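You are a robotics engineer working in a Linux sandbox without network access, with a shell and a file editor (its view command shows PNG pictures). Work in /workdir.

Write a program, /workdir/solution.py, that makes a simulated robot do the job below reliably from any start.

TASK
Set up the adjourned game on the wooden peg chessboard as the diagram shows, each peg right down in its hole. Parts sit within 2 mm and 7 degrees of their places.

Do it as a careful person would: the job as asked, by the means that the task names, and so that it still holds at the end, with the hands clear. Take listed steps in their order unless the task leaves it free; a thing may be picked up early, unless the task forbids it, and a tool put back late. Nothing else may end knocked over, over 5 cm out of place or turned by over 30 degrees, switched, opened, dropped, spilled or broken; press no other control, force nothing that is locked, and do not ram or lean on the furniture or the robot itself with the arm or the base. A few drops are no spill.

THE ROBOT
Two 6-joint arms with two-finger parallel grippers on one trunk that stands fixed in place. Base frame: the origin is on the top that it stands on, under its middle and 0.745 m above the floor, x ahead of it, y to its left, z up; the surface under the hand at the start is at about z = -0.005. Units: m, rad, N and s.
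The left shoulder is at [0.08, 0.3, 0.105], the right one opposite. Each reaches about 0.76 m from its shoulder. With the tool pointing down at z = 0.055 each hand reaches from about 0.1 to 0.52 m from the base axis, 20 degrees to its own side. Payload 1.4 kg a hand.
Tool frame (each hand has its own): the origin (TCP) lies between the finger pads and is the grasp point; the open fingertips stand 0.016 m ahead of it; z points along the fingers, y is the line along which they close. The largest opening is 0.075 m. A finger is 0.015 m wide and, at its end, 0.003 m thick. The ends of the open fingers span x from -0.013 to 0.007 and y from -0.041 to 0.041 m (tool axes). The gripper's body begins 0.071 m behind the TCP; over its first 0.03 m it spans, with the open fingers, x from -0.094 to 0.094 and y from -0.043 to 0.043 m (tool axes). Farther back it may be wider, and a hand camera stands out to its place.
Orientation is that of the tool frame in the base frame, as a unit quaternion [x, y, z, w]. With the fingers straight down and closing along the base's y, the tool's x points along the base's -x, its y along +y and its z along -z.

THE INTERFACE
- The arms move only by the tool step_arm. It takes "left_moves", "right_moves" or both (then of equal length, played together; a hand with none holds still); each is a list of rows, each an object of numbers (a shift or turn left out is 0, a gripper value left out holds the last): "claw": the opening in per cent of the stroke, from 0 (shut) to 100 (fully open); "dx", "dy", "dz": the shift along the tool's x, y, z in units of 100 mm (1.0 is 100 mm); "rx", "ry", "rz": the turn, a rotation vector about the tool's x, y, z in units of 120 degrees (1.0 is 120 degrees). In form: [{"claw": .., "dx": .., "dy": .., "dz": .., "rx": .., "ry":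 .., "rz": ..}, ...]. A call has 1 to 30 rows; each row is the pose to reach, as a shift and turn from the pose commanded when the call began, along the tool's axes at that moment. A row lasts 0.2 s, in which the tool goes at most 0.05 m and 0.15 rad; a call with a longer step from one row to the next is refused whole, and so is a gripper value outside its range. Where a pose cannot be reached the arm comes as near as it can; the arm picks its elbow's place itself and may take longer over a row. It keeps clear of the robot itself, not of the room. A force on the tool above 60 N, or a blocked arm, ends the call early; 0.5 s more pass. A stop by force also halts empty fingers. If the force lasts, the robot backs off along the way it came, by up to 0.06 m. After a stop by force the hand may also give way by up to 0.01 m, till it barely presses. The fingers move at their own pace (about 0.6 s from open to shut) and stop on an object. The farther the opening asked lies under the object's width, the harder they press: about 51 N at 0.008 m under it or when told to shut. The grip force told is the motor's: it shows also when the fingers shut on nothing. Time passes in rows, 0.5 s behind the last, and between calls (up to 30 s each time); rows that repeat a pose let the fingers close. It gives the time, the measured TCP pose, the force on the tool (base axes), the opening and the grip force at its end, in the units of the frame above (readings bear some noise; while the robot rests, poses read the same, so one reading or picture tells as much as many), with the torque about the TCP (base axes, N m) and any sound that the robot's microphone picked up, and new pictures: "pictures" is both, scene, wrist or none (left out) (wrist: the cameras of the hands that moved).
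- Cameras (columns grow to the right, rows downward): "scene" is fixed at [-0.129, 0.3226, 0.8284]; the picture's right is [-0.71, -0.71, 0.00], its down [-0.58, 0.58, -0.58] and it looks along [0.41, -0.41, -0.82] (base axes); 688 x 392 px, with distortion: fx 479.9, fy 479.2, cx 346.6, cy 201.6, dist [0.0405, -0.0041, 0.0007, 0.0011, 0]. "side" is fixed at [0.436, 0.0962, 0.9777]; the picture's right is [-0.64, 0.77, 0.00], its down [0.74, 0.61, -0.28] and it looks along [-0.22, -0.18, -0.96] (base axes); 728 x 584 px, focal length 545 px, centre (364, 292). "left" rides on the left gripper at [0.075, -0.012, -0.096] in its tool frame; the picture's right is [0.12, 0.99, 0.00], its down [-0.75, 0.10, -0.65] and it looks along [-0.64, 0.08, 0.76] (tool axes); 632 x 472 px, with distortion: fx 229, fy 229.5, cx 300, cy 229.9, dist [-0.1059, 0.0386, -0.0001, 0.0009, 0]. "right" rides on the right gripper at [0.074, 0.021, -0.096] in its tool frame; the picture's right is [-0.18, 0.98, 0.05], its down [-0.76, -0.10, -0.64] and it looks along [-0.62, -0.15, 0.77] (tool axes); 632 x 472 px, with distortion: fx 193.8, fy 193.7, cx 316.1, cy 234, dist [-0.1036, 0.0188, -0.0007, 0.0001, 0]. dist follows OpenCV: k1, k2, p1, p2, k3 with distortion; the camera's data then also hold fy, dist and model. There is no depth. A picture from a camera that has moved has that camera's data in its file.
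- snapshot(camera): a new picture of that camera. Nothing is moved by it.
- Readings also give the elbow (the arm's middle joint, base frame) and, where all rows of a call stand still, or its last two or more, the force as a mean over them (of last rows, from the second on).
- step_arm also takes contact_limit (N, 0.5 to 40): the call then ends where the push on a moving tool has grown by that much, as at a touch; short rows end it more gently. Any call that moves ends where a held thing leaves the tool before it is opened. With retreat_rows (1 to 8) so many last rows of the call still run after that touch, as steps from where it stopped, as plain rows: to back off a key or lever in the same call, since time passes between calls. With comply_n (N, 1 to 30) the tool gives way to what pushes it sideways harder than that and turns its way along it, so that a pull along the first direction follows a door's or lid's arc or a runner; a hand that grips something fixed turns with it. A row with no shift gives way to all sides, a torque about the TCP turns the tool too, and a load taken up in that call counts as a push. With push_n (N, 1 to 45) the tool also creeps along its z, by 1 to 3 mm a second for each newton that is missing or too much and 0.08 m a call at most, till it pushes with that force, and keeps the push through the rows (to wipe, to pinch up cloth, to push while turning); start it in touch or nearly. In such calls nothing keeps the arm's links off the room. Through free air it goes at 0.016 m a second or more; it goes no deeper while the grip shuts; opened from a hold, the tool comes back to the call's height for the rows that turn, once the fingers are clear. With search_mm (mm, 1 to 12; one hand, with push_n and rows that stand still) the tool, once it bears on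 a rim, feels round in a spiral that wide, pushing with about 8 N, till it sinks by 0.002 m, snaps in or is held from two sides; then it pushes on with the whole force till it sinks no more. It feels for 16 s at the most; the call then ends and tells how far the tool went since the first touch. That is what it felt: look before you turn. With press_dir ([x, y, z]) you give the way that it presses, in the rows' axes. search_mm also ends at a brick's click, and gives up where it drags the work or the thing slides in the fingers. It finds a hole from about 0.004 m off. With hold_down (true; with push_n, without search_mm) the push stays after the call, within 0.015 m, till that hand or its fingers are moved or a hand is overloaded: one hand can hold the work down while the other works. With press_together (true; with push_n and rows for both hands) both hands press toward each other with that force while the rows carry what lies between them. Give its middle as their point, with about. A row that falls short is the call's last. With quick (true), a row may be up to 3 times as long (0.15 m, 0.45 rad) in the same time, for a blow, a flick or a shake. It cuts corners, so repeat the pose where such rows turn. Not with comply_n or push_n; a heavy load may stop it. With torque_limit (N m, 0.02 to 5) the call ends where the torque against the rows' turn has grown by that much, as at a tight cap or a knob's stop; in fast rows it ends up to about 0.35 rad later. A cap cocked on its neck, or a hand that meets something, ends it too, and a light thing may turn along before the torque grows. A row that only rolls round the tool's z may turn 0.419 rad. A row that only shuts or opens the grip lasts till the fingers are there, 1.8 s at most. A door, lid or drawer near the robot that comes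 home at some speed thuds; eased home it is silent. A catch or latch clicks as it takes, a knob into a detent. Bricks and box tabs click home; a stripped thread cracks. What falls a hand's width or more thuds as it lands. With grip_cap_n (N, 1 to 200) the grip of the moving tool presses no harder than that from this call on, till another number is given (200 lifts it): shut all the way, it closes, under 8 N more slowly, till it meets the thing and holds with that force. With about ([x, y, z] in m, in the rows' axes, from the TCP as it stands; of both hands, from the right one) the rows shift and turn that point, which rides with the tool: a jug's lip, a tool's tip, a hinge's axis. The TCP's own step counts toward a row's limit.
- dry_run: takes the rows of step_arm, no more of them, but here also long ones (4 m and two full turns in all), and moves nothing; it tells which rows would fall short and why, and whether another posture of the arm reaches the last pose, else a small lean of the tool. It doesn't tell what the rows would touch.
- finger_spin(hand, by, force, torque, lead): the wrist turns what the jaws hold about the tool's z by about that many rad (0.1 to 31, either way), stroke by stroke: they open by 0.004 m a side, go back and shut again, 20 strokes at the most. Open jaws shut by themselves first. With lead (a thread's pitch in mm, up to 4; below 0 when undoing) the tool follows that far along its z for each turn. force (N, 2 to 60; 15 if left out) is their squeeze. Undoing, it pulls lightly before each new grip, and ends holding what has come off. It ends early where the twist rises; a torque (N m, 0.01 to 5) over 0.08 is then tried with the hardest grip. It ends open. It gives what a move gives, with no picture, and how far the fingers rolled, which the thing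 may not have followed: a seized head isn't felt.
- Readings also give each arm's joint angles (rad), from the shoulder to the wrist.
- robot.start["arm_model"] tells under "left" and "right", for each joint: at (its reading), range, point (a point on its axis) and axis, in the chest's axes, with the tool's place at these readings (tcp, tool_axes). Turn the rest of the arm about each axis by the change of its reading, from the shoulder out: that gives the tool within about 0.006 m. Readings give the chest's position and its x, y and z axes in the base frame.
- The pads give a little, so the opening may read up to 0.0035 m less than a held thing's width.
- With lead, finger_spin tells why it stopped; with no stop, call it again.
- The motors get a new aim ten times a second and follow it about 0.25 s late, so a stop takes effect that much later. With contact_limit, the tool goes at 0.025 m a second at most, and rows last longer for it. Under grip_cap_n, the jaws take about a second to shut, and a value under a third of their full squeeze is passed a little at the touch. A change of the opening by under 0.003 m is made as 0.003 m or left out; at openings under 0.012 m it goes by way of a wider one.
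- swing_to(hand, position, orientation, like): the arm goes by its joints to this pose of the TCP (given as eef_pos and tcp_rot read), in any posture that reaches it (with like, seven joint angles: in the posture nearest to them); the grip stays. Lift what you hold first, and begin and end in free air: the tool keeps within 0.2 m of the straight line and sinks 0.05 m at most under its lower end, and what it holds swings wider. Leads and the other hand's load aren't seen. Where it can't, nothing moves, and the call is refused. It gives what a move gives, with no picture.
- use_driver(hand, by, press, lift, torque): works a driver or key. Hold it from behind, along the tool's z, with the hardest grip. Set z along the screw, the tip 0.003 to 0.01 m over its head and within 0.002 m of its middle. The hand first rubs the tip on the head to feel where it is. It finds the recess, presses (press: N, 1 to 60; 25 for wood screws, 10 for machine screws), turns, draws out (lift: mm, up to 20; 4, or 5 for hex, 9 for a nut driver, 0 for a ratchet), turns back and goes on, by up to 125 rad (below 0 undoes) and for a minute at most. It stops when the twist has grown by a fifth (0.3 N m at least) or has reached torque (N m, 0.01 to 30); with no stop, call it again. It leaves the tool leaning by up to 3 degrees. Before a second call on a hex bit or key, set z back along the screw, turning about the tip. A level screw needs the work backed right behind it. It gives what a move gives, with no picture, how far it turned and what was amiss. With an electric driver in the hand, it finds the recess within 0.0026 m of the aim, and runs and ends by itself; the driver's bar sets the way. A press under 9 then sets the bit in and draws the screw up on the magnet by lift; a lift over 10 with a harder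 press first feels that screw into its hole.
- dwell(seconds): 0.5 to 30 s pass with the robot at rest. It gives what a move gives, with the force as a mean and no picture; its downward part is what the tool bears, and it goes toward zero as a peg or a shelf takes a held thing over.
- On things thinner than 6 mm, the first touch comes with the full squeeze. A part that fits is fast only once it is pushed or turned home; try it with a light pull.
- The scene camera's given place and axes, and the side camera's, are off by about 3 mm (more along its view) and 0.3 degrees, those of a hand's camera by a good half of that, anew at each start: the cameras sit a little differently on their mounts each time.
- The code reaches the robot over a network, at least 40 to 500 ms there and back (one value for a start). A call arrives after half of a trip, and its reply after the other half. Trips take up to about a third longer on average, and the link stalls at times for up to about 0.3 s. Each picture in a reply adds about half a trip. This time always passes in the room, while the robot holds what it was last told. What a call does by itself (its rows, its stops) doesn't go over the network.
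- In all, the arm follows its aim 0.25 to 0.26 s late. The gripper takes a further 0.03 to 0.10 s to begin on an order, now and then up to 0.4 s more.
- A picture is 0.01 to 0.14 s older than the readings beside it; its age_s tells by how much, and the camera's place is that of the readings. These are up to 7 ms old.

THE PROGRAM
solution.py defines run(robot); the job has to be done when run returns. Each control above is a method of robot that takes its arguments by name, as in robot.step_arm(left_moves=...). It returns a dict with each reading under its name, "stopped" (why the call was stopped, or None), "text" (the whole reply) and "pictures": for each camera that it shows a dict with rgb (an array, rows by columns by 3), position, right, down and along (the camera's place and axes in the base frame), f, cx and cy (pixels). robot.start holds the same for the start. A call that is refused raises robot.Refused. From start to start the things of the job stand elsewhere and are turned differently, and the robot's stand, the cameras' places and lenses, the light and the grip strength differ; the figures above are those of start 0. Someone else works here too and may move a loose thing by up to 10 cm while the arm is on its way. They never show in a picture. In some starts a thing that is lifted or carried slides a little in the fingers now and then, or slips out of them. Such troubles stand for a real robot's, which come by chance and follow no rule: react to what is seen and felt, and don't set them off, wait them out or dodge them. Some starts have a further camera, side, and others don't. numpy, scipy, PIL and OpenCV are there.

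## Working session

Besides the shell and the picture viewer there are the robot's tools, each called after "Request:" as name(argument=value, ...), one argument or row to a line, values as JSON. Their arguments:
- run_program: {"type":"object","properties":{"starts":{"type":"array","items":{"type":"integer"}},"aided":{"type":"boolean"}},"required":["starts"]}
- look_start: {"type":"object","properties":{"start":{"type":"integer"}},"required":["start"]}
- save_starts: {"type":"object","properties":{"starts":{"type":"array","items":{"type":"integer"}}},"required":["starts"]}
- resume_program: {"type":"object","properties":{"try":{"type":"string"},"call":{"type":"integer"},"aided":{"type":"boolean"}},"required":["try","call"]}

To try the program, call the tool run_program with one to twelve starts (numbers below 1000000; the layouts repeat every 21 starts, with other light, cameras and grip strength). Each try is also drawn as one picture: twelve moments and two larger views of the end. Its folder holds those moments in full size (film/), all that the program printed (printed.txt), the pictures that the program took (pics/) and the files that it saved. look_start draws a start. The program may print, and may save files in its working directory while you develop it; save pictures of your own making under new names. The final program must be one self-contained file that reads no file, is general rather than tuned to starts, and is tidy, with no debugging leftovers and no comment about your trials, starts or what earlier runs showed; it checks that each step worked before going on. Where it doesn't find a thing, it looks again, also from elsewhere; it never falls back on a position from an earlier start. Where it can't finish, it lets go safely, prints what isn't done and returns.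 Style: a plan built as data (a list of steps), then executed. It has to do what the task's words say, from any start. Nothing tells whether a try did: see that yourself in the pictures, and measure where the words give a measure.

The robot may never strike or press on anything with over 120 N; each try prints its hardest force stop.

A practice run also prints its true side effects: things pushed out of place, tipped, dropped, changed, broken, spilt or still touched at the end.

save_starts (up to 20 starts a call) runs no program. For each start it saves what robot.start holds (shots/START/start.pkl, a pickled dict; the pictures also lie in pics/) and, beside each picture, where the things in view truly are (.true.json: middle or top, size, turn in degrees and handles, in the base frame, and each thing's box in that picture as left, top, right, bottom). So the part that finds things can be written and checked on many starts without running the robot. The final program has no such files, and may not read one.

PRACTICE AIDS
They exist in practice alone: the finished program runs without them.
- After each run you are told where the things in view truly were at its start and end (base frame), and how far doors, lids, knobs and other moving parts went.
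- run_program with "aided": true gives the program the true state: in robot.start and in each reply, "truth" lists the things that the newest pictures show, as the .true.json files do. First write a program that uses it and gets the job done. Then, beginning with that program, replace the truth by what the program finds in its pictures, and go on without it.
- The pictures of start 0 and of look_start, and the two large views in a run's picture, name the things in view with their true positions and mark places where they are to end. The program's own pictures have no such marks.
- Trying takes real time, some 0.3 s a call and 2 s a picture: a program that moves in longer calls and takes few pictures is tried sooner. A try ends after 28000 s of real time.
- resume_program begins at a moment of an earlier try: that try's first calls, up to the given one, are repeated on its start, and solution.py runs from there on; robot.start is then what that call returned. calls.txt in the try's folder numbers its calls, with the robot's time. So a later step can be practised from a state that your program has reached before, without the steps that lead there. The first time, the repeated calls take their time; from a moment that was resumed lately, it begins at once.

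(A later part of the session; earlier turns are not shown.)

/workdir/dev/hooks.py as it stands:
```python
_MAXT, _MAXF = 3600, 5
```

Request:
run_program(
  starts=[127,129,130,131,136,138,139,143],
  aided=true,
)

```text
start 127: the program ran to its end; ended at 1906 s after 1126 calls; force stops 0; side effects: none; picture: runs/024_start127/film.png
truly, at the start (base frame, m): wooden peg chessboard middle [0.309, -0.137, 0.008], turned -90.0 degrees; cream peg king middle [0.147, -0.2, 0.005], turned -142.0 degrees; cream peg queen middle [0.407, 0.072, 0.005], turned 147.0 degrees; cream peg rook middle [0.251, 0.117, 0.019], turned 84.0 degrees; cream peg bishop middle [0.313, 0.124, 0.023], turned 48.0 degrees; cream peg knight middle [0.121, -0.014, 0.02], turned -82.0 degrees; cream peg pawn middle [0.084, 0.042, 0.016], turned -2.0 degrees; cream peg pawn middle [0.428, 0.16, 0.016], turned -133.0 degrees; cream peg pawn middle [0.384, 0.129, 0.016], turned 46.0 degrees; red peg king middle [0.382, -0.412, 0.005], turned 151.0 degrees; red peg queen middle [0.144, -0.301, 0.005], turned 143.0 degrees; red peg rook middle [0.414, -0.294, 0.019], turned 152.0 degrees; red peg bishop middle [0.206, -0.399, 0.023], turned 137.0 degrees; red peg knight middle [0.277, -0.272, 0.005], turned 72.0 degrees; red peg pawn middle [0.537, -0.334, 0.016], turned 176.0 degrees; red peg pawn middle [0.297, -0.454, 0.016], turned 111.0 degrees
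truly, at the end (base frame, m): wooden peg chessboard middle [0.309, -0.137, 0.008], turned -90.0 degrees; cream peg king middle [0.219, -0.202, 0.042], turned 168.0 degrees; cream peg queen middle [0.27, -0.124, 0.038], turned 111.0 degrees; cream peg rook middle [0.219, -0.15, 0.032], turned 105.0 degrees; cream peg knight middle [0.322, -0.15, 0.033], turned -91.0 degrees; cream peg pawn middle [0.244, -0.176, 0.029], turned 98.0 degrees; cream peg pawn middle [0.297, -0.047, 0.029], turned -99.0 degrees; cream peg pawn middle [0.27, -0.228, 0.029], turned 59.0 degrees; red peg king middle [0.4, -0.229, 0.042], turned 114.0 degrees; red peg queen middle [0.375, -0.099, 0.038], turned 119.0 degrees; red peg rook middle [0.4, -0.177, 0.032], turned 148.0 degrees; red peg bishop middle [0.322, -0.099, 0.036], turned 179.0 degrees; red peg knight middle [0.348, -0.176, 0.033], turned -91.0 degrees; red peg pawn middle [0.349, -0.046, 0.029], turned -90.0 degrees; red peg pawn middle [0.374, -0.202, 0.029], turned -171.0 degrees; red peg pawn middle [0.322, -0.229, 0.029], turned 119.0 degrees
c351 v63 REFUSED swing_to it found no way there; nothing moved
c352 v63   [robot] right hand would fall short: row 2, 3, 4 (row 2: the arm would meet the robot's body; short by 0.005 m and 0.0 rad; no clear posture reaches the last pose from here)
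c352 v63 Trying anew: the right hand would come too near the robot
c1126 v161 The position is set up
c1126 v161 real 2128 cpu 252 MB 544

start 129: the program ran to its end; ended at 1637 s after 1028 calls; force stops 0; side effects: none; picture: runs/024_start129/film.png
truly, at the start (base frame, m): wooden peg chessboard middle [0.3, -0.04, 0.006], turned -96.0 degrees; cream peg king middle [0.261, 0.225, 0.003], turned 75.0 degrees; cream peg queen middle [0.214, 0.114, 0.004], turned 23.0 degrees; cream peg rook middle [0.426, 0.115, 0.017], turned 111.0 degrees; cream peg bishop middle [0.377, 0.219, 0.021], turned 22.0 degrees; cream peg knight middle [0.156, -0.028, 0.019], turned -82.0 degrees; cream peg pawn middle [0.194, 0.195, 0.015], turned 82.0 degrees; cream peg pawn middle [0.149, 0.082, 0.015], turned -116.0 degrees; cream peg pawn middle [0.168, 0.147, 0.015], turned -34.0 degrees; red peg king middle [0.098, 0.001, 0.003], turned 134.0 degrees; red peg queen middle [0.238, -0.173, 0.004], turned -73.0 degrees; red peg rook middle [0.143, -0.127, 0.017], turned 158.0 degrees; red peg bishop middle [0.411, -0.302, 0.021], turned 143.0 degrees; red peg knight middle [0.066, -0.141, 0.019], turned 65.0 degrees; red peg pawn middle [0.145, -0.296, 0.015], turned 135.0 degrees; red peg pawn middle [0.227, -0.348, 0.015], turned 129.0 degrees
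truly, at the end (base frame, m): wooden peg chessboard middle [0.3, -0.04, 0.006], turned -96.0 degrees; cream peg king middle [0.203, -0.095, 0.04], turned -9.0 degrees; cream peg queen middle [0.263, -0.023, 0.037], turned 43.0 degrees; cream peg rook middle [0.209, -0.043, 0.03], turned 73.0 degrees; cream peg bishop middle [0.269, 0.029, 0.034], turned 69.0 degrees; cream peg knight middle [0.312, -0.055, 0.032], turned -96.0 degrees; cream peg pawn middle [0.297, 0.052, 0.028], turned -32.0 degrees; cream peg pawn middle [0.252, -0.127, 0.028], turned -112.0 degrees; cream peg pawn middle [0.232, -0.072, 0.028], turned -14.0 degrees; red peg king middle [0.381, -0.141, 0.04], turned 120.0 degrees; red peg queen middle [0.369, -0.009, 0.037], turned -123.0 degrees; red peg rook middle [0.387, -0.089, 0.03], turned 94.0 degrees; red peg bishop middle [0.317, -0.003, 0.034], turned 122.0 degrees; red peg knight middle [0.335, -0.083, 0.032], turned -96.0 degrees; red peg pawn middle [0.304, -0.132, 0.028], turned -106.0 degrees; red peg pawn middle [0.358, -0.112, 0.028], turned 135.0 degrees
c143 v38 Trying anew: the cream pawn does not show where it was
c1028 v151 The position is set up
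c1028 v151 real 2158 cpu 375 MB 625

start 130: the program ran to its end; ended at 1780 s after 1230 calls; force stops 0; side effects: none; picture: runs/024_start130/film.png
truly, at the start (base frame, m): wooden peg chessboard middle [0.325, -0.088, 0.011], turned -93.0 degrees; cream peg king middle [0.409, 0.133, 0.008], turned -17.0 degrees; cream peg queen middle [0.139, 0.032, 0.008], turned -66.0 degrees; cream peg rook middle [0.19, 0.165, 0.022], turned -170.0 degrees; cream peg bishop middle [0.315, 0.191, 0.026], turned 0.0 degrees; cream peg knight middle [0.475, 0.183, 0.024], turned -9.0 degrees; cream peg pawn middle [0.123, -0.03, 0.019], turned 65.0 degrees; cream peg pawn middle [0.528, 0.194, 0.019], turned 115.0 degrees; cream peg pawn middle [0.168, -0.062, 0.019], turned 40.0 degrees; red peg king middle [0.135, -0.15, 0.008], turned -84.0 degrees; red peg queen middle [0.202, -0.36, 0.008], turned -4.0 degrees; red peg rook middle [0.259, -0.386, 0.022], turned -77.0 degrees; red peg bishop middle [0.47, -0.253, 0.026], turned -18.0 degrees; red peg knight middle [0.34, -0.404, 0.024], turned -152.0 degrees; red peg pawn middle [0.418, -0.243, 0.019], turned -56.0 degrees; red peg pawn middle [0.138, -0.222, 0.019], turned 159.0 degrees
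truly, at the end (base frame, m): wooden peg chessboard middle [0.325, -0.088, 0.011], turned -93.0 degrees; cream peg king middle [0.231, -0.148, 0.045], turned 168.0 degrees; cream peg queen middle [0.287, -0.073, 0.041], turned 20.0 degrees; cream peg rook middle [0.233, -0.096, 0.035], turned -147.0 degrees; cream peg bishop middle [0.29, -0.021, 0.039], turned -138.0 degrees; cream peg knight middle [0.337, -0.102, 0.037], turned -92.0 degrees; cream peg pawn middle [0.258, -0.124, 0.032], turned 113.0 degrees; cream peg pawn middle [0.317, 0.003, 0.032], turned -95.0 degrees; cream peg pawn middle [0.281, -0.177, 0.032], turned 73.0 degrees; red peg king middle [0.411, -0.184, 0.045], turned 56.0 degrees; red peg queen middle [0.392, -0.052, 0.041], turned 119.0 degrees; red peg rook middle [0.414, -0.132, 0.035], turned -77.0 degrees; red peg bishop middle [0.34, -0.05, 0.039], turned 16.0 degrees; red peg knight middle [0.362, -0.129, 0.037], turned -93.0 degrees; red peg pawn middle [0.387, -0.156, 0.032], turned -142.0 degrees; red peg pawn middle [0.369, 0.001, 0.032], turned -85.0 degrees
c175 v43 Trying anew: the fingers missed the cream pawn
c1230 v185 The position is set up
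c1230 v185 real 2071 cpu 290 MB 1562

start 131: the program ran to its end; ended at 1593 s after 1106 calls; force stops 0; side effects: none; picture: runs/024_start131/film.png
truly, at the start (base frame, m): wooden peg chessboard middle [0.345, 0.01, 0.005], turned -90.0 degrees; cream peg king middle [0.301, 0.271, 0.002], turned -77.0 degrees; cream peg queen middle [0.496, 0.288, 0.002], turned -104.0 degrees; cream peg rook middle [0.373, 0.286, 0.016], turned 102.0 degrees; cream peg bishop middle [0.153, 0.21, 0.02], turned 79.0 degrees; cream peg knight middle [0.454, 0.206, 0.018], turned -127.0 degrees; cream peg pawn middle [0.28, 0.192, 0.018], turned 138.0 degrees; cream peg pawn middle [0.14, 0.054, 0.013], turned 72.0 degrees; cream peg pawn middle [0.168, 0.16, 0.013], turned 8.0 degrees; red peg king middle [0.511, -0.244, 0.002], turned 136.0 degrees; red peg queen middle [0.14, -0.017, 0.002], turned 59.0 degrees; red peg rook middle [0.472, -0.15, 0.016], turned -30.0 degrees; red peg bishop middle [0.118, -0.082, 0.02], turned -106.0 degrees; red peg knight middle [0.353, -0.265, 0.018], turned -15.0 degrees; red peg pawn middle [0.226, -0.278, 0.013], turned -162.0 degrees; red peg pawn middle [0.428, -0.138, 0.013], turned -30.0 degrees
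truly, at the end (base frame, m): wooden peg chessboard middle [0.345, 0.01, 0.005], turned -90.0 degrees; cream peg king middle [0.253, -0.054, 0.039], turned -175.0 degrees; cream peg queen middle [0.306, 0.024, 0.036], turned 105.0 degrees; cream peg rook middle [0.254, -0.002, 0.029], turned 26.0 degrees; cream peg bishop middle [0.306, 0.075, 0.033], turned -68.0 degrees; cream peg knight middle [0.358, -0.003, 0.031], turned -90.0 degrees; cream peg pawn middle [0.332, 0.101, 0.026], turned 22.0 degrees; cream peg pawn middle [0.305, -0.08, 0.026], turned 8.0 degrees; cream peg pawn middle [0.28, -0.028, 0.026], turned 53.0 degrees; red peg king middle [0.435, -0.081, 0.039], turned 149.0 degrees; red peg queen middle [0.41, 0.049, 0.036], turned 113.0 degrees; red peg rook middle [0.436, -0.029, 0.029], turned -10.0 degrees; red peg bishop middle [0.358, 0.049, 0.033], turned -145.0 degrees; red peg knight middle [0.383, -0.029, 0.031], turned -91.0 degrees; red peg pawn middle [0.357, -0.081, 0.026], turned -96.0 degrees; red peg pawn middle [0.41, -0.055, 0.026], turned -10.0 degrees
c1106 v165 The position is set up
c1106 v165 real 1868 cpu 243 MB 717

start 136: the program ran to its end; ended at 2176 s after 1145 calls; force stops 0; side effects: none; picture: runs/024_start136/film.png
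truly, at the start (base frame, m): wooden peg chessboard middle [0.354, -0.082, 0.003], turned -91.0 degrees; cream peg king middle [0.432, 0.083, 0.0], turned -63.0 degrees; cream peg queen middle [0.418, 0.253, 0.001], turned 118.0 degrees; cream peg rook middle [0.435, 0.143, 0.001], turned -78.0 degrees; cream peg bishop middle [0.117, 0.048, 0.018], turned -178.0 degrees; cream peg knight middle [0.152, 0.044, 0.016], turned 2.0 degrees; cream peg pawn middle [0.391, 0.201, 0.012], turned 31.0 degrees; cream peg pawn middle [0.285, 0.195, 0.012], turned 118.0 degrees; cream peg pawn middle [0.081, 0.101, 0.012], turned 126.0 degrees; red peg king middle [0.177, -0.1, 0.0], turned 168.0 degrees; red peg queen middle [0.314, -0.366, 0.001], turned -146.0 degrees; red peg rook middle [0.16, -0.235, 0.015], turned 86.0 degrees; red peg bishop middle [0.523, -0.333, 0.018], turned -114.0 degrees; red peg knight middle [0.466, -0.376, 0.016], turned -83.0 degrees; red peg pawn middle [0.388, -0.398, 0.012], turned -110.0 degrees; red peg pawn middle [0.355, -0.244, 0.017], turned 7.0 degrees
truly, at the end (base frame, m): wooden peg chessboard middle [0.354, -0.082, 0.003], turned -90.0 degrees; cream peg king middle [0.262, -0.146, 0.037], turned -169.0 degrees; cream peg queen middle [0.315, -0.068, 0.034], turned 21.0 degrees; cream peg rook middle [0.263, -0.094, 0.028], turned -141.0 degrees; cream peg bishop middle [0.316, -0.016, 0.031], turned -105.0 degrees; cream peg knight middle [0.367, -0.095, 0.029], turned -90.0 degrees; cream peg pawn middle [0.342, 0.009, 0.025], turned -108.0 degrees; cream peg pawn middle [0.315, -0.173, 0.025], turned -10.0 degrees; cream peg pawn middle [0.289, -0.121, 0.025], turned -169.0 degrees; red peg king middle [0.444, -0.174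, 0.037], turned 104.0 degrees; red peg queen middle [0.42, -0.043, 0.034], turned 142.0 degrees; red peg rook middle [0.445, -0.121, 0.028], turned 75.0 degrees; red peg bishop middle [0.368, -0.043, 0.031], turned -12.0 degrees; red peg knight middle [0.393, -0.121, 0.029], turned -90.0 degrees; red peg pawn middle [0.418, -0.147, 0.025], turned -143.0 degrees; red peg pawn middle [0.394, 0.009, 0.025], turned -71.0 degrees
c1145 v179 The position is set up
c1145 v179 real 2389 cpu 339 MB 717

start 138: the program ran to its end; ended at 2278 s after 1374 calls; force stops 0; side effects: none; picture: runs/024_start138/film.png
truly, at the start (base frame, m): wooden peg chessboard middle [0.344, 0.005, 0.008], turned -91.0 degrees; cream peg king middle [0.126, 0.226, 0.005], turned 150.0 degrees; cream peg queen middle [0.433, 0.16, 0.005], turned -21.0 degrees; cream peg rook middle [0.093, 0.104, 0.019], turned -59.0 degrees; cream peg bishop middle [0.48, 0.248, 0.022], turned -173.0 degrees; cream peg knight middle [0.427, 0.244, 0.02], turned 37.0 degrees; cream peg pawn middle [0.2, 0.223, 0.016], turned 11.0 degrees; cream peg pawn middle [0.143, 0.024, 0.016], turned 18.0 degrees; cream peg pawn middle [0.183, -0.112, 0.016], turned -24.0 degrees; red peg king middle [0.274, -0.273, 0.005], turned 78.0 degrees; red peg queen middle [0.469, -0.214, 0.005], turned -132.0 degrees; red peg rook middle [0.394, -0.337, 0.019], turned 28.0 degrees; red peg bishop middle [0.137, -0.13, 0.022], turned -77.0 degrees; red peg knight middle [0.427, -0.139, 0.02], turned 156.0 degrees; red peg pawn middle [0.16, -0.18, 0.016], turned 62.0 degrees; red peg pawn middle [0.363, -0.276, 0.016], turned 127.0 degrees
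truly, at the end (base frame, m): wooden peg chessboard middle [0.344, 0.005, 0.008], turned -91.0 degrees; cream peg king middle [0.305, 0.018, 0.042], turned 53.0 degrees; cream peg queen middle [0.252, -0.058, 0.038], turned -169.0 degrees; cream peg rook middle [0.253, -0.006, 0.032], turned -90.0 degrees; cream peg bishop middle [0.306, 0.071, 0.035], turned 136.0 degrees; cream peg knight middle [0.357, -0.008, 0.033], turned -90.0 degrees; cream peg pawn middle [0.333, 0.097, 0.029], turned -28.0 degrees; cream peg pawn middle [0.279, -0.033, 0.029], turned -115.0 degrees; cream peg pawn middle [0.304, -0.085, 0.029], turned 102.0 degrees; red peg king middle [0.434, -0.087, 0.042], turned -52.0 degrees; red peg queen middle [0.409, 0.043, 0.038], turned -175.0 degrees; red peg rook middle [0.435, -0.035, 0.032], turned 24.0 degrees; red peg bishop middle [0.357, 0.044, 0.035], turned -48.0 degrees; red peg knight middle [0.383, -0.034, 0.033], turned -91.0 degrees; red peg pawn middle [0.356, -0.086, 0.029], turned 130.0 degrees; red peg pawn middle [0.409, -0.06, 0.029], turned -104.0 degrees
c258 v50 Trying anew: the cream pawn slipped from the fingers
c827 v121 Trying anew: the cream bishop does not show where it was put
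c1374 v200 The position is set up
c1374 v200 real 2614 cpu 389 MB 682

start 139: the program ran to its end; ended at 1786 s after 1182 calls; force stops 0; side effects: none; picture: runs/024_start139/film.png
truly, at the start (base frame, m): wooden peg chessboard middle [0.338, -0.057, 0.004], turned -91.0 degrees; cream peg king middle [0.317, 0.074, 0.013], turned -20.0 degrees; cream peg queen middle [0.169, -0.011, 0.001], turned -10.0 degrees; cream peg rook middle [0.122, -0.061, 0.015], turned 46.0 degrees; cream peg bishop middle [0.513, 0.168, 0.019], turned -102.0 degrees; cream peg knight middle [0.47, 0.187, 0.017], turned 98.0 degrees; cream peg pawn middle [0.209, 0.116, 0.012], turned -51.0 degrees; cream peg pawn middle [0.197, 0.205, 0.012], turned -129.0 degrees; cream peg pawn middle [0.142, 0.083, 0.012], turned 62.0 degrees; red peg king middle [0.296, -0.356, 0.001], turned -67.0 degrees; red peg queen middle [0.262, -0.303, 0.001], turned -57.0 degrees; red peg rook middle [0.491, -0.162, 0.015], turned -180.0 degrees; red peg bishop middle [0.429, -0.324, 0.019], turned -5.0 degrees; red peg knight middle [0.089, -0.119, 0.017], turned 48.0 degrees; red peg pawn middle [0.463, -0.253, 0.012], turned -151.0 degrees; red peg pawn middle [0.487, -0.3, 0.012], turned 136.0 degrees
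truly, at the end (base frame, m): wooden peg chessboard middle [0.338, -0.057, 0.004], turned -91.0 degrees; cream peg king middle [0.245, -0.12, 0.038], turned 21.0 degrees; cream peg queen middle [0.299, -0.043, 0.034], turned 49.0 degrees; cream peg rook middle [0.246, -0.068, 0.028], turned 33.0 degrees; cream peg bishop middle [0.3, 0.009, 0.032], turned -76.0 degrees; cream peg knight middle [0.351, -0.07, 0.03], turned -90.0 degrees; cream peg pawn middle [0.272, -0.094, 0.025], turned -31.0 degrees; cream peg pawn middle [0.326, 0.035, 0.025], turned -82.0 degrees; cream peg pawn middle [0.298, -0.147, 0.025], turned 69.0 degrees; red peg king middle [0.427, -0.149, 0.038], turned 54.0 degrees; red peg queen middle [0.404, -0.018, 0.034], turned 143.0 degrees; red peg rook middle [0.428, -0.097, 0.028], turned -166.0 degrees; red peg bishop middle [0.351, -0.018, 0.032], turned 92.0 degrees; red peg knight middle [0.376, -0.096, 0.03], turned -90.0 degrees; red peg pawn middle [0.378, 0.034, 0.025], turned -88.0 degrees; red peg pawn middle [0.402, -0.123, 0.025], turned -146.0 degrees
c283 v58 Trying anew: the red pawn does not show where it was
c1182 v185 The position is set up
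c1182 v185 real 2206 cpu 349 MB 1006

start 143: the program ran to its end; ended at 1796 s after 1195 calls; force stops 0; side effects: none; picture: runs/024_start143/film.png
truly, at the start (base frame, m): wooden peg chessboard middle [0.312, -0.02, 0.006], turned -95.0 degrees; cream peg king middle [0.141, -0.002, 0.003], turned -144.0 degrees; cream peg queen middle [0.216, 0.259, 0.003], turned -162.0 degrees; cream peg rook middle [0.5, 0.238, 0.017], turned 1.0 degrees; cream peg bishop middle [0.084, 0.14, 0.021], turned -47.0 degrees; cream peg knight middle [0.285, 0.245, 0.019], turned -165.0 degrees; cream peg pawn middle [0.368, 0.115, 0.003], turned 27.0 degrees; cream peg pawn middle [0.086, 0.095, 0.014], turned 37.0 degrees; cream peg pawn middle [0.327, 0.253, 0.014], turned 62.0 degrees; red peg king middle [0.424, -0.339, 0.003], turned 40.0 degrees; red peg queen middle [0.115, -0.178, 0.003], turned -47.0 degrees; red peg rook middle [0.407, -0.238, 0.017], turned 60.0 degrees; red peg bishop middle [0.085, 0.017, 0.021], turned -56.0 degrees; red peg knight middle [0.234, -0.336, 0.019], turned 167.0 degrees; red peg pawn middle [0.346, -0.156, 0.01], turned -149.0 degrees; red peg pawn middle [0.274, -0.304, 0.014], turned 162.0 degrees
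truly, at the end (base frame, m): wooden peg chessboard middle [0.312, -0.02, 0.006], turned -95.0 degrees; cream peg king middle [0.217, -0.077, 0.04], turned 160.0 degrees; cream peg queen middle [0.274, -0.003, 0.037], turned 15.0 degrees; cream peg rook middle [0.221, -0.026, 0.03], turned -109.0 degrees; cream peg bishop middle [0.279, 0.048, 0.034], turned -83.0 degrees; cream peg knight middle [0.324, -0.034, 0.032], turned -95.0 degrees; cream peg pawn middle [0.266, -0.107, 0.027], turned -163.0 degrees; cream peg pawn middle [0.245, -0.054, 0.027], turned 41.0 degrees; cream peg pawn middle [0.307, 0.072, 0.027], turned 28.0 degrees; red peg king middle [0.396, -0.117, 0.04], turned 142.0 degrees; red peg queen middle [0.381, 0.014, 0.037], turned 172.0 degrees; red peg rook middle [0.4, -0.066, 0.03], turned 102.0 degrees; red peg bishop middle [0.329, 0.019, 0.034], turned 13.0 degrees; red peg knight middle [0.348, -0.061, 0.032], turned -95.0 degrees; red peg pawn middle [0.358, 0.068, 0.027], turned 29.0 degrees; red peg pawn middle [0.372, -0.09, 0.027], turned 84.0 degrees
c1195 v172 The position is set up
c1195 v172 real 2149 cpu 297 MB 728
```

```bash
cd /workdir; grep -n "found\|cream king\|cream queen" runs/024_start138/notes.txt | cut -c1-1500 | head -50
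```

```text
2:c122 v32 found cpa:0.54/0.54 cpa:0.49/0.51 cpa:0.33/0.40 rpa:0.68/0.56 rpa:0.62/0.43 rpa:0.60/0.54 cbi:0.53/0.52 rbi:0.53/0.50 rqu:0.57/0.23 cqu:0.41/0.23 cro:0.30/0.45 ckn:0.55/0.54 rkn:0.61/0.59 rro:0.62/0.71 cki:0.45/0.21 rki:0.58/0.23
3:c144 v38 found cpa:0.42/0.53 cro:0.28/0.46 ckn:0.61/0.60 rkn:0.58/0.62
29:c284 v56 found cpa:0.23/0.12
30:c297 v59 found cpa:0.49/0.51
35:c340 v66 found 
142:c851 v127   check cream king score 0.45>0.48 d [ 1.4  0.5 -1. ]  err[308.7 -67.4  -0.9] tilt 90/94
144:c851 v127 found 
145:c870 v132 found 
156:c925 v137 MOVE cream queen d3 left cost 13.5 h51 slant-90 pad [-2.5  9.5] w14 open 28 swing  at [127.6 224.6   9.6]
157:c930 v138   pick cream queen score 0.36>0.68 d [-1.  -0.2  0.1]  err[-310.    63.3    1.7] tilt 91/93
169:c986 v145   put cream queen score 0.36>0.33 d [ 0.4 -0.8  0.1]  err[-126.7 -142.7   33.6] tilt 0/93
193:c1097 v157 MOVE cream king g1 left cost 11.6 h43 slant90 pad [-2.5  9.5] w14 open 28  stopover at [438.1 158.2   7.1]
194:c1102 v158   pick cream king score 0.48>0.47 d [-1.1  1.5 -0.1]  err[127.7 141.2 -38. ] tilt 90/0
196:c1138 v164   check cream queen score 0.36>0.39 d [-0.2  0.   2. ]  err[179.7  72.5  35.5] tilt 0/93
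197:c1138 v164   check cream king score 0.48>0.30 d [-1.7  2.  -1.5]  err[-181.1  -68.8  -38.2] tilt 94/0
198:c1138 v164 found 
199:c1151 v167   check cream king score 0.48>0.31 d [-1.7  1.8 -0.4]  err[-181.   -69.   -37.1] tilt 94/0
200:c1151 v167 found 
201:c1151 v167 MOVE cream king g1 right cost 6.0 h53 slant-90 pad [-2.5  9.5] w14 open 28 swing  at [128.3 -50.6   7.9]
202:c1156 v168   pick cream king score 0.31>0.46 d [-1.1  0.9 -0.1]  err[-182.1  -68.1  -37.2] tilt 94/0
214:c1225 v175   put cream king score 0.31>0.39 d [-1.6 -1.6  0.1]  err[-54.4 -78.3   0.1] tilt 0/0
218:c1268 v182 found 
232:c1351 v195   check cream king score 0.31>0.28 d [ 0.4 -0.2 -1.1]  err[-52.3 -76.9  -1.1] tilt 1/0
233:c1351 v195 found 
234:c1368 v200 found 
```

View /workdir/runs/024_start127/film.png

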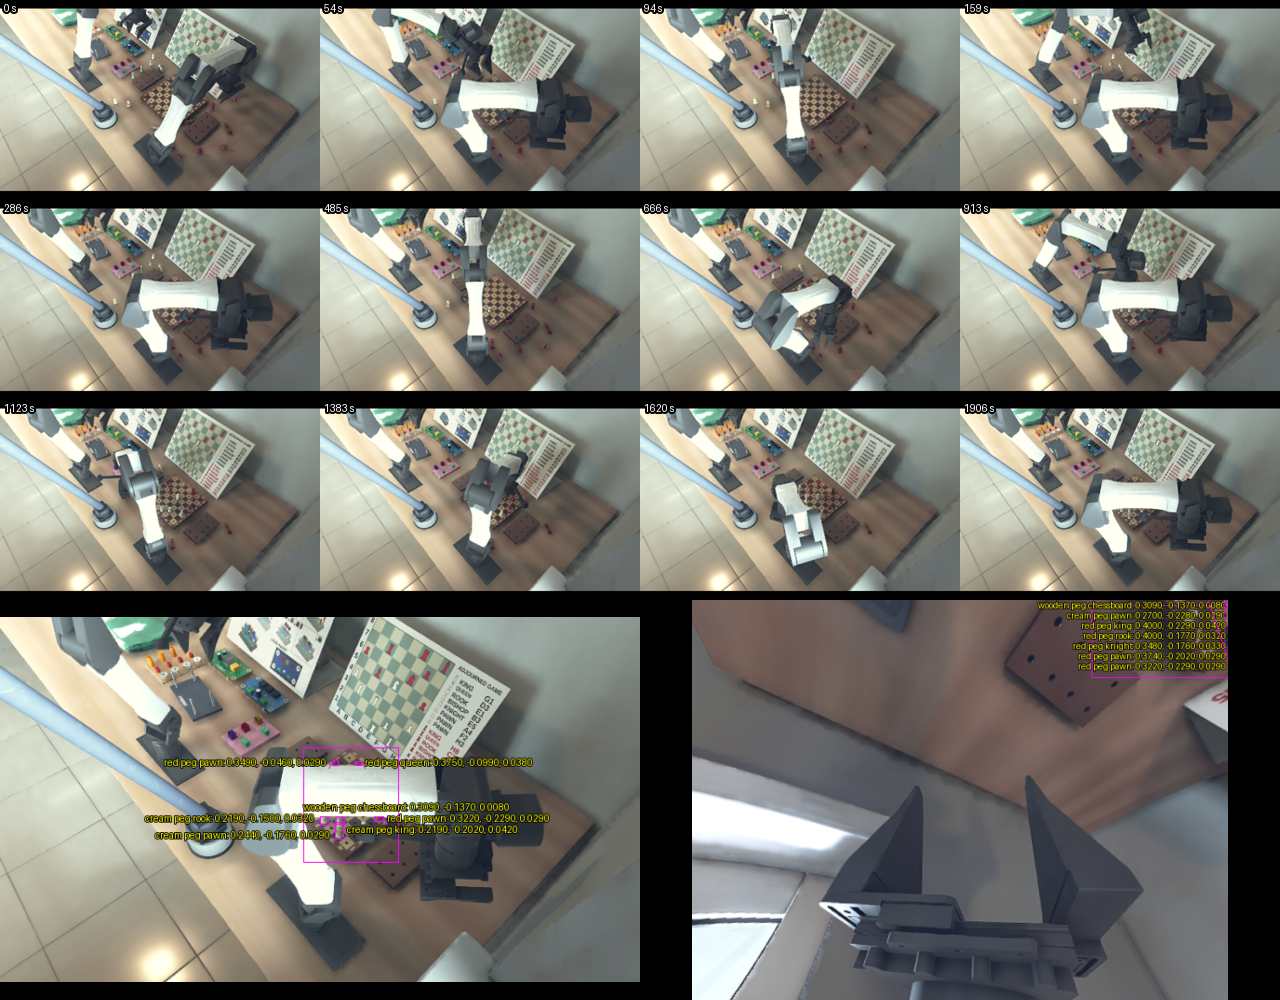

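```bash
cd /workdir; cat dev/rn.py; cat dev/det.py; cat dev/devlog.py; grep "bishop" runs/024_start127/notes.txt | tail -4; ls runs/024_start138 runs/024_start127/pics | tail -12
```

```text
"loads a logged run (016 on) as View objects of the current code"
import pickle,numpy as np,cv2,time,sys
from common import sheet,crop
from sol import *
import sol as S
from data import text,show,POS,align
np.set_printoptions(precision=1,suppress=True,linewidth=200)
class Run:
    def __init__(s,run):
        s.dir=f'/workdir/runs/{run}'; L=s.L=pickle.load(open(s.dir+'/log.pkl','rb')); s.base=L.get('base',0)
        sc=s.sc=Scene(); sc.board=L['board']; sc.card=L['card']; sc.anchored=True; sc.site=L.get('site',origin(sc.board))
        sc.trays=[Box(b[0],FOAM_SIZE if b[1][0]<.14 else RACK_SIZE) for b in L['trays']]
        import glob,os
        F=sorted((f for f in glob.glob(s.dir+'/pics/*.png') if not os.path.basename(f).startswith('000_')),key=lambda f:int(os.path.basename(f).split('_')[0]))
        C=[i+1+s.base for i,c in enumerate(L['calls']) if c[0]=='snapshot']; s.pic=dict(zip(C,F[-len(C):]))
        it=iter(range(1,9))
        class R:
            start=L['start']; Refused=KeyboardInterrupt
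            def __getattr__(_,n): return lambda **k: s.reply(next(it)+s.base)
        r=R(); sc.arms=[Arm(r,h,sc) for h in HANDS]; s.A=dict(zip(HANDS,sc.arms))
        for a in sc.arms: a.terms=L['terms'][a.hand]; a.q=a.aim=REST
        for a in sc.arms: a.choose_rest(); a.q=a.aim=a.rest
    def call(s,c): return s.L['calls'][c-1-s.base]
    def reply(s,c):
        n,k,r=s.call(c)[:3]
        if n=='snapshot':
            h=k['camera']; r=dict(r,pictures={h:dict(r['pictures'][h],rgb=cv2.imread(s.pic[c])[...,::-1].copy())})
        return r
    def view(s,n,state=True):
        m=s.L['views'][n]; a=s.A[m['hand']]; a.aim=m['q']+m['lead']; a.q=m['q']; a.opening=m['opening']; a.terms=m['terms']
        a.held=m['held'] and Piece(*m['held'])
        v=View(a,s.reply(m['call']+s.base)['pictures'][a.hand]); v.tag=m['tag']; v.n=n; v.call=m['call']+s.base; v.board_in_camera=m['board_in_camera']; v.m=m
        v.pose,v.tool=m['pose'],m['tool']
        if state: s.sc.pieces=[Piece(*p) for p in m['pieces']]; s.sc.board=m['board']
        v.truth=s.call(v.call)[2].get('truth'); return v
    def q(s,c,h):
        r=s.call(c)[2]; a=s.A[h]
        return inverse(inv(a.stand)@pose(Rotation.from_quat(r[h+'_tcp_rot']).as_matrix(),r[h+'_eef_pos']))
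    def aims(s):
        "commanded pose (base frame) of each hand after each call"
        A={h:None for h in HANDS}; out={}
        for i,(n,k,r,*_) in enumerate(s.L['calls']):
            if isinstance(r,str): continue
            if n=='swing_to': A[k['hand']]=pose(Rotation.from_quat(k['orientation']).as_matrix(),k['position'])
            for h in HANDS:
                if n=='step_arm' and h+'_moves' in k:
                    w=k[h+'_moves'][-1]; A[h]=A[h]@nudge([w.get(x,0)*120*DEG for x in('rx','ry','rz')]+[w.get(x,0)*.1 for x in('dx','dy','dz')])
                    if r['stopped']: A[h]=pose(Rotation.from_quat(r[h+'_tcp_rot']).as_matrix(),r[h+'_eef_pos'])
            out[i+1+s.base]=dict(A)
        return out
    def trace(s,c0,c1):
        AA=s.aims()
        for c in range(c0,c1+1):
            n,k,r=s.call(c)[:3]
            if n=='snapshot': print(c,'snap',k['camera']); continue
            if n=='dry_run' or isinstance(r,str): print(c,n,(r if isinstance(r,str) else r['text'])[:100]); continue
            h=k.get('hand') or [h for h in HANDS if h+'_moves' in k][0]; a=s.A[h]; q=s.q(c,h); aim=inverse(inv(a.stand)@AA[c][h])
            print(c,n[:5],h[0],len(k.get(h+'_moves',[])),'p',np.round(origin(a.tool_at(q))/MM).astype(int),'q',np.round(q*100).astype(int),'lag',np.round((aim-q)*1e3).astype(int),'F',np.round(r[h+'_force']).astype(int),'w%.0f'%(r[h+'_grip_width']/MM),(r['stopped'] or '')[:40])
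def true_piece(R,v,name,near=None):
    "centre (world), record"
    b=None
    for c in range(v.call,0,-1):
        r=R.call(c)[2]
        if isinstance(r,dict) and r.get('truth'):
            b=next((t for t in r['truth'] if 'chessboard' in t['name']),None)
            if b: break
    B=R.sc.board; k=np.round((heading(B[:3,0])-b['yaw']*DEG)/(np.pi/2)); W=B@turn(Z,-k*np.pi/2)@inv(shift(*b['centre'][:2],b['centre'][2]+.011)@turn(Z,b['yaw']*DEG))
    T=[(apply(W,t['centre']),dict(t,wyaw=t['yaw']*DEG+heading(W[:3,0]))) for t in v.truth or [] if t['name'].startswith(name)]
    return T if near is None else min(T,key=lambda t:length(t[0]-near),default=None)
import os; os.environ['OPENBLAS_NUM_THREADS']='1'
from data import *
import sys
from multiprocessing import Pool
cv2.setNumThreads(1)
def one(run):
    sc,V=getx(run); t=time.time(); out=[]; ims=[]
    for v in V: v.marks=mark_pieces(v,sc)
    C=find_candidates(V,sc,grid(np.arange(0.03,0.6,.003),sc.board[1,3]+np.arange(-.41,.39,.003)),SOUGHT,False); A=assign(C,SOUGHT)
    pickle.dump([(p.colour,p.kind,p.frame,p.score) for p,_ in A],open(f'/workdir/runs/{run}/pieces.pkl','wb'))
    T=align(sc,truth(int(run.split('start')[1]))); E=[]
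    for x in T:
        p,lead=min(A,key=lambda a:length(a[0].middle-x[2])); d=length(p.middle-x[2]); E.append(d*1e3); tl=np.degrees(np.arccos(p.axis[2]))
        if d>.01 or (p.colour,p.kind)!=x[:2] or abs(tl-x[3])>6 or lead<.1:
            out.append(f'   BAD {x[0]} {x[1]} {x[2]*1e3} tilt {x[3]} got {p} {tl:.0f} d {d*1e3:.0f} lead {lead:.2f}'); ims+=([show(v,p) for v in best_views(V,sc,p.middle,6)]+[np.zeros((150,150,3),'u1')]*6)[:6]
    extra=['%.2f'%max(p.score for p in f.values()) for f in C if not any(p is q for p in f.values() for q,_ in A)]
    return '\n'.join([f'{run[4:]} {time.time()-t:.0f}s n {len(A)} err {np.median(E):.1f}/{max(E):.1f} score {min(p.score for p,_ in A):.2f} lead {min(l for _,l in A):.2f} extra '+' '.join(extra)]+out),ims
if __name__=='__main__':
    runs=[r for r in RUNS if len(sys.argv)<2 or r.split('start')[1] in sys.argv[1:]]; I=[]
    for s,ims in Pool(2).imap(one,runs): print(s); I+=ims
    if I: sheet(I[:96],12,'../v/a.png')


# ==== dev logging (not part of the final program)
import pickle as _pickle, time as _time, traceback as _tb, sys as _sys, copy as _copy, os as _os
_LOG = dict(calls=[], views=[], events=[]); _G = dict(job=None, truth=[], base=0)
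_G.update(t0=_time.time(), fails=0); _MAXT, _MAXF = 2700, 3
class _Abort(BaseException): pass
class _Rec:
    def __init__(s, r): s._r = r; s.start = r.start; s.Refused = r.Refused
    def __getattr__(s, n):
        def f(**k):
            try: r = getattr(s._r, n)(**k)
            except s.Refused as e: _LOG['calls'].append((n, k, str(e))); print('REFUSED', n, str(e)[:200]); raise
            _LOG['calls'].append((n, k, dict(r, truth=r.get('truth') if n == 'snapshot' else None, pictures={h: dict(p, rgb=None) for h, p in r['pictures'].items()})))
            if _time.time() - _G['t0'] > _MAXT or _G['fails'] > _MAXF: raise _Abort()
            if r.get('truth') and n == 'snapshot': _G['truth'] = r['truth']
            t = r['text'].split('time_s')[0].strip()
            if n != 'snapshot' and t and 'every row' not in t: print('  [robot]', t[:200])
            return r
        return f
_init, _refresh = View.__init__, View.refresh
def _vinit(s, *a):
    s.meta = dict(n=len(_LOG['views']), call=len(_LOG['calls']), tag=_sys._getframe(2).f_code.co_name, hand=a[0].hand, held=_pk(a[0].held), pieces=[_pk(p) for p in a[0].scene.pieces]); s.n = s.meta['n']
    _LOG['views'].append(s.meta); _init(s, *a)
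def _vrefresh(s):
    _refresh(s); s.meta.update(pose=s.pose, tool=s.tool, q=s.q, lead=s.lead, opening=s.opening, board_in_camera=s.board_in_camera, terms=s.arm.terms, board=s.arm.scene.board)
View.__init__, View.refresh = _vinit, _vrefresh
_pk = lambda p: p and (p.colour, p.kind, p.frame, p.score)
_print = print
def print(*a):
    a = ('c%d v%d' % (len(_LOG['calls']) + _G['base'], len(_LOG['views']) - 1), *a)
    _G['fails'] += str(a[1]).startswith('Trying') and 'too near' not in str(a[1])
    with open('notes.txt', 'a') as f: _print(*a, file=f)
    if _sys._getframe(1).f_code.co_name != 'note': _print(*a)
np.set_printoptions(precision=1, suppress=True, linewidth=200)
def _terr(p):
    "error of a piece against the truth"
    for t in _G['truth']:
        if 'chessboard' in t['name']: _G['tb'] = t
    b, sc = _G.get('tb'), _G['job'].scene
    T = [t for t in _G['truth'] if t['name'].startswith(f'{p.colour} peg {p.kind}')]
    if not b or not T: return ''
    k = np.round((heading(sc.board[:3, 0]) - b['yaw'] * DEG) / (np.pi / 2)); W = sc.board @ turn(Z, -k * np.pi / 2) @ inv(shift(*b['centre'][:2], b['centre'][2] + .011) @ turn(Z, b['yaw'] * DEG))
    t = min(T, key=lambda t: length(apply(W, t['centre']) - p.middle))
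    yaw = ' yaw %.0f' % ((t['yaw'] - b['yaw'] - k * 90 + 180) % 360 - 180) if p.kind == 'knight' else ''
    return yaw + f" err{(p.middle - apply(W, t['centre'])) / MM} tilt {np.degrees(np.arccos(min(1, p.axis[2]))):.0f}/{t['tilt']}"
def note(tag, *a):
    if tag in ('pick', 'put', 'check'):
        d = (a[1].middle - a[0].middle) / MM
        if tag != 'check' or a[1].score < .3 or length(d) > 1.5: print(' ', tag, a[0], 'score %.2f>%.2f' % (a[0].score, a[1].score), 'd', d, _terr(a[1]))
    elif tag in ('held', 'side', 'pivot'):
        _LOG['views'][-1].update(fit=_pk(a[1].moved(a[0].tool)), prior=_pk(a[0].held.moved(a[0].tool)), holder=(a[0].tool, a[0].opening))
        print(' ', tag, 'score %.2f' % a[1].score, 'dtip', (a[1].at(0) - a[0].held.at(0)) / MM, 'sl %.0f' % (slant_of(a[1]) / DEG), 'w %.1f' % (a[0].opening / MM), _terr(a[1].moved(a[0].tool)))
    elif tag == 'found': print('found', ' '.join('%s%s:%.2f/%.2f' % (p.colour[0], p.kind[:2], p.score, l) for p, l in a[0]))
    elif tag == 'move':
        m = a[0]; print('MOVE', m.piece, 'abcdefgh'[a[1][0]] + str(a[1][1] + 1), m.arm.hand, 'cost %.1f' % m.cost, 'h%.0f slant%.0f' % (m.grip.height / MM, m.grip.slant / DEG), 'pad', m.grip.pad[::2] / MM, 'w%.0f' % (m.grip.width / MM), 'open %.0f' % (m.pick.opening / MM), 'swing' * (m.swing_to is not None), 'stopover' * (len(m.places) > 1), 'at', m.piece.middle / MM)
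    elif tag == 'trace': print(_tb.format_exc()); _G['fails'] += 1
    elif tag == 'left':
        if a[0]: print('  LEFT', a[0], a[0].middle / MM, a[0].axis)
    else: print(' ', tag, *a)
_fill = Job.fill
def _sfill(s, sq):
    r = [a.robot for a in s.arms]
    for a in s.arms: a.robot = None
    st = dict(scene={k: v for k, v in vars(s.scene).items() if k not in ('arms', 'pieces', 'trays')}, trays=[(b.frame, b.size is FOAM_SIZE) for b in s.scene.trays], pieces=[_pk(p) for p in s.scene.pieces], position=s.position,
              arms=[{k: v for k, v in vars(a).items() if k in ('terms', 'sightings', 'aim', 'q', 'opening', 'motor_angles', 'given_mount', 'random', 'rest')} for a in s.arms])
    for a, x in zip(s.arms, r): a.robot = x
    _os.makedirs('ck', exist_ok=True); _pickle.dump(st, open('ck/%d.pkl' % (len(_LOG['calls']) + _G['base']), 'wb'))
    return _fill(s, sq)
Job.fill = _sfill
_jinit = Job.__init__
def _ji(s, r): _G['job'] = s; _jinit(s, r)
Job.__init__ = _ji
exec(open('/workdir/dev/hooks.py').read())
_run = run
def run(robot):
    t = _time.time(); c = _time.process_time()
    try: _run(_Rec(robot))
    except _Abort: print('ABORTED; open', len(_G['job'].open_squares()))
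    finally:
        sc = _G['job'].scene
        _pickle.dump(dict(start=robot.start, calls=_LOG['calls'], views=_LOG['views'], board=sc.board, site=sc.site, card=sc.card, trays=[(b.frame, b.size) for b in sc.trays], terms={a.hand: a.terms for a in sc.arms}), open('log.pkl', 'wb'))
        import resource; print('real %.0f cpu %.0f MB %.0f' % (_time.time() - t, _time.process_time() - c, resource.getrusage(0).ru_maxrss / 1e3))
c569 v88   put cream bishop score 0.55>0.42 d [ 0.9 -0.2 -0. ]  err[-0.1 -0.2 -0. ] tilt 0/0
c569 v88 MOVE red bishop c5 right cost 0.0 h35 slant-10 pad [-1.  7.] w14 open 28   at [ 204.2 -397.5   25.8]
c576 v89   pick red bishop score 0.55>0.64 d [ 0.6  0.4 -0.1]  err[ 0.7 -0.1 -0.2] tilt 0/0
c612 v93   put red bishop score 0.55>0.50 d [-0.3 -0.1 -0.1]  err[-0.3  0.9 -0.1] tilt 0/0
999_right.png

runs/024_start138:
calls.txt
ck
film
film.png
log.pkl
notes.txt
pics
printed.txt
solution.py
```

```bash
cd /workdir; sed -n 1,4p runs/024_start138/notes.txt; sed -n 135,172p runs/024_start138/notes.txt | cut -c1-200;  sed -n 214,240p runs/024_start138/notes.txt | cut -c1-200
```

```text
c56 v13   board -0.57 [np.float64(0.92), np.float64(0.75)]
c122 v32 found cpa:0.54/0.54 cpa:0.49/0.51 cpa:0.33/0.40 rpa:0.68/0.56 rpa:0.62/0.43 rpa:0.60/0.54 cbi:0.53/0.52 rbi:0.53/0.50 rqu:0.57/0.23 cqu:0.41/0.23 cro:0.30/0.45 ckn:0.55/0.54 rkn:0.61/0.59 rro:0.62/0.71 cki:0.45/0.21 rki:0.58/0.23
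c144 v38 found cpa:0.42/0.53 cro:0.28/0.46 ckn:0.61/0.60 rkn:0.58/0.62
c144 v38 MOVE cream pawn a4 left cost 0.0 h30 slant-10 pad [-1.  7.] w14 open 28   at [203.7 224.2  20.2]
c799 v119   held score 0.19 dtip [ 0.7  2.8 -0.1] sl -10 w 12.2  err[ 0.6 -1.5 -1.2] tilt 4/1
c804 v119   felt -1.3
c806 v120   pivot score 0.23 dtip [-0.3 -1.9  0.2] sl -9 w 12.2  err[-0.1  0.7 -0. ] tilt 4/3
c821 v120   down (0, 0) [-0.1 -0.5 -8.9]
c822 v120   press [ 0.3 -0.2 -9.2]
c827 v121   put cream bishop score 0.53>0.12 d [-2.2  1.5  0. ]  err[-2.   1.1  1. ] tilt 0/0
c827 v121 Trying anew: the cream bishop does not show where it was put
c851 v127   check cream king score 0.45>0.48 d [ 1.4  0.5 -1. ]  err[308.7 -67.4  -0.9] tilt 90/94
c851 v127   check cream knight score 0.61>0.57 d [-0.6 -0.5  1.4]  yaw 1 err[-0.8 -0.7  1.9] tilt 1/0
c851 v127 found 
c870 v132 found 
c870 v132 MOVE red bishop c5 left cost 0.7 h35 slant-10 pad [-1.  7.] w14 open 28   at [ 140.6 -128.6   25.5]
c878 v133   pick red bishop score 0.65>0.64 d [ 0.5 -2.2 -0.2]  err[-0.9 -0.5  0.3] tilt 1/0
c883 v133   grip [-1.7 -0.3 -3.5] 12.3
c889 v134   held score 0.68 dtip [-1.  -0.5  0.2] sl -9 w 12.3  err[ 1.4 -1.6 -1.1] tilt 1/0
c891 v135   held score 0.66 dtip [-0.2  0.  -0. ] sl -9 w 12.3  err[ 1.1 -1.8 -0.8] tilt 1/1
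c896 v135   felt -0.8
c898 v136   pivot score 0.62 dtip [-0.3 -0.   0.1] sl -9 w 12.3  err[ 1.  -1.5 -0.5] tilt 0/1
c919 v136   down (0, 0) [-0.2 -0.6 -9. ]
c920 v136   press [ 0.3 -0.3 -9.3]
c925 v137   put red bishop score 0.65>0.63 d [ 0.2 -0.  -0.1]  err[ 0.9 -0.2  0.9] tilt 0/0
c925 v137 MOVE cream queen d3 left cost 13.5 h51 slant-90 pad [-2.5  9.5] w14 open 28 swing  at [127.6 224.6   9.6]
c930 v138   pick cream queen score 0.36>0.68 d [-1.  -0.2  0.1]  err[-310.    63.3    1.7] tilt 91/93
c935 v138   grip [-0.4  0.6 -0.3] 12.8
c940 v139   held score 0.45 dtip [ 0.8  0.4 -0.9] sl -91 w 12.8  err[-208.3 -157.9  170.1] tilt 81/93
c949 v139   pushed [ 0.1 -0.6  0.2] [0.4 0.8 4.4]
c952 v140   side score 0.45 dtip [-44.6   1.2  54.5] sl -7 w 12.8  err[-192.2 -182.1  155.7] tilt 45/93
c959 v141   held score 0.37 dtip [-1.5  9.9 -1.4] sl -7 w 12.2  err[-123.1 -139.   113.1] tilt 11/93
c963 v142   held score 0.37 dtip [ 0.8  0.3 -0.4] sl -7 w 12.2  err[-128.4 -141.1  106.6] tilt 2/93
c965 v143   held score 0.54 dtip [-0.2 -0.1 -0.2] sl -7 w 12.2  err[-126.9 -142.7   63.6] tilt 1/93
c969 v143   felt 0.9
c971 v144   pivot score 0.50 dtip [-0.2 -0.1  0. ] sl -7 w 12.2  err[-130.5 -148.7   47.6] tilt 0/93
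c980 v144   down (0, 0) [ 0.2 -0.4 -8.6]
c981 v144   press [ 0.5 -1.3 -9.4]
c986 v145   put cream queen score 0.36>0.33 d [ 0.4 -0.8  0.1]  err[-126.7 -142.7   33.6] tilt 0/93
c986 v145 MOVE red queen c7 right cost 10.4 h51 slant-80 pad [-2.5  9.5] w14 open 28 swing  at [ 474.4 -215.5    7.6]
c993 v146   pick red queen score 0.63>0.54 d [-1.2  0.4 -0.1]  err[-1.2 -2.3 -0.5] tilt 93/93
c998 v146   grip [-1.2 -0.5 -0.3] 13.8
c1225 v175   put cream king score 0.31>0.39 d [-1.6 -1.6  0.1]  err[-54.4 -78.3   0.1] tilt 0/0
c1225 v175 MOVE red king h8 right cost 12.3 h43 slant90 pad [-2.5  9.5] w14 open 28  stopover at [ 279.  -273.5    7.3]
c1230 v176   pick red king score 0.57>0.63 d [ 0.3 -0.  -0.2]  err[-0.3 -0.8 -0.9] tilt 94/94
c1235 v176   grip [ 1.4  0.3 -0.1] 13.4
c1268 v182 found 
c1268 v182 MOVE red king h8 right cost 6.2 h53 slant-90 pad [-2.5  9.5] w14 open 28 swing  at [ 349.9 -312.3    8.1]
c1273 v183   pick red king score 0.58>0.54 d [-0.2 -0.  -0.1]  err[-2.1 -2.   0. ] tilt 93/94
c1278 v183   grip [ 0.3  0.1 -1.3] 12.6
c1283 v184   held score 0.62 dtip [-0.8  1.2  0.5] sl -90 w 12.6  err[ 0.5  0.2 -0.4] tilt 82/82
c1292 v184   pushed [ 0.4 -1.1  3.6] [ 0.4 -2.2  7.7]
c1295 v185   side score 0.64 dtip [-42.1  -0.7  51.7] sl -11 w 12.6  err[-0.3  0.5 -0. ] tilt 46/45
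c1302 v186   held score 0.62 dtip [-0.8 -1.6  0.9] sl -10 w 12.2  err[ 0.5 -1.  -0.3] tilt 3/2
c1304 v187   held score 0.68 dtip [-0.6 -0.1  0.8] sl -10 w 12.2  err[ 1.3 -2.1 -1.4] tilt 2/1
c1309 v187   felt -2.2
c1311 v188   pivot score 0.59 dtip [-0.3  0.1  0.2] sl -10 w 12.2  err[-1.7 -0.6  1.1] tilt 0/1
c1323 v188   down (0, 0) [-0.3  1.9 -8.7]
c1324 v188   press [-0.1  0.4 -9.2]
c1329 v189   put red king score 0.58>0.64 d [ 0.5 -0.4 -0. ]  err[-0.1 -1.  -0. ] tilt 0/0
c1351 v195   check cream king score 0.31>0.28 d [ 0.4 -0.2 -1.1]  err[-52.3 -76.9  -1.1] tilt 1/0
c1351 v195 found 
c1368 v200 found 
c1374 v200 The position is set up
c1374 v200 real 2614 cpu 389 MB 682
```

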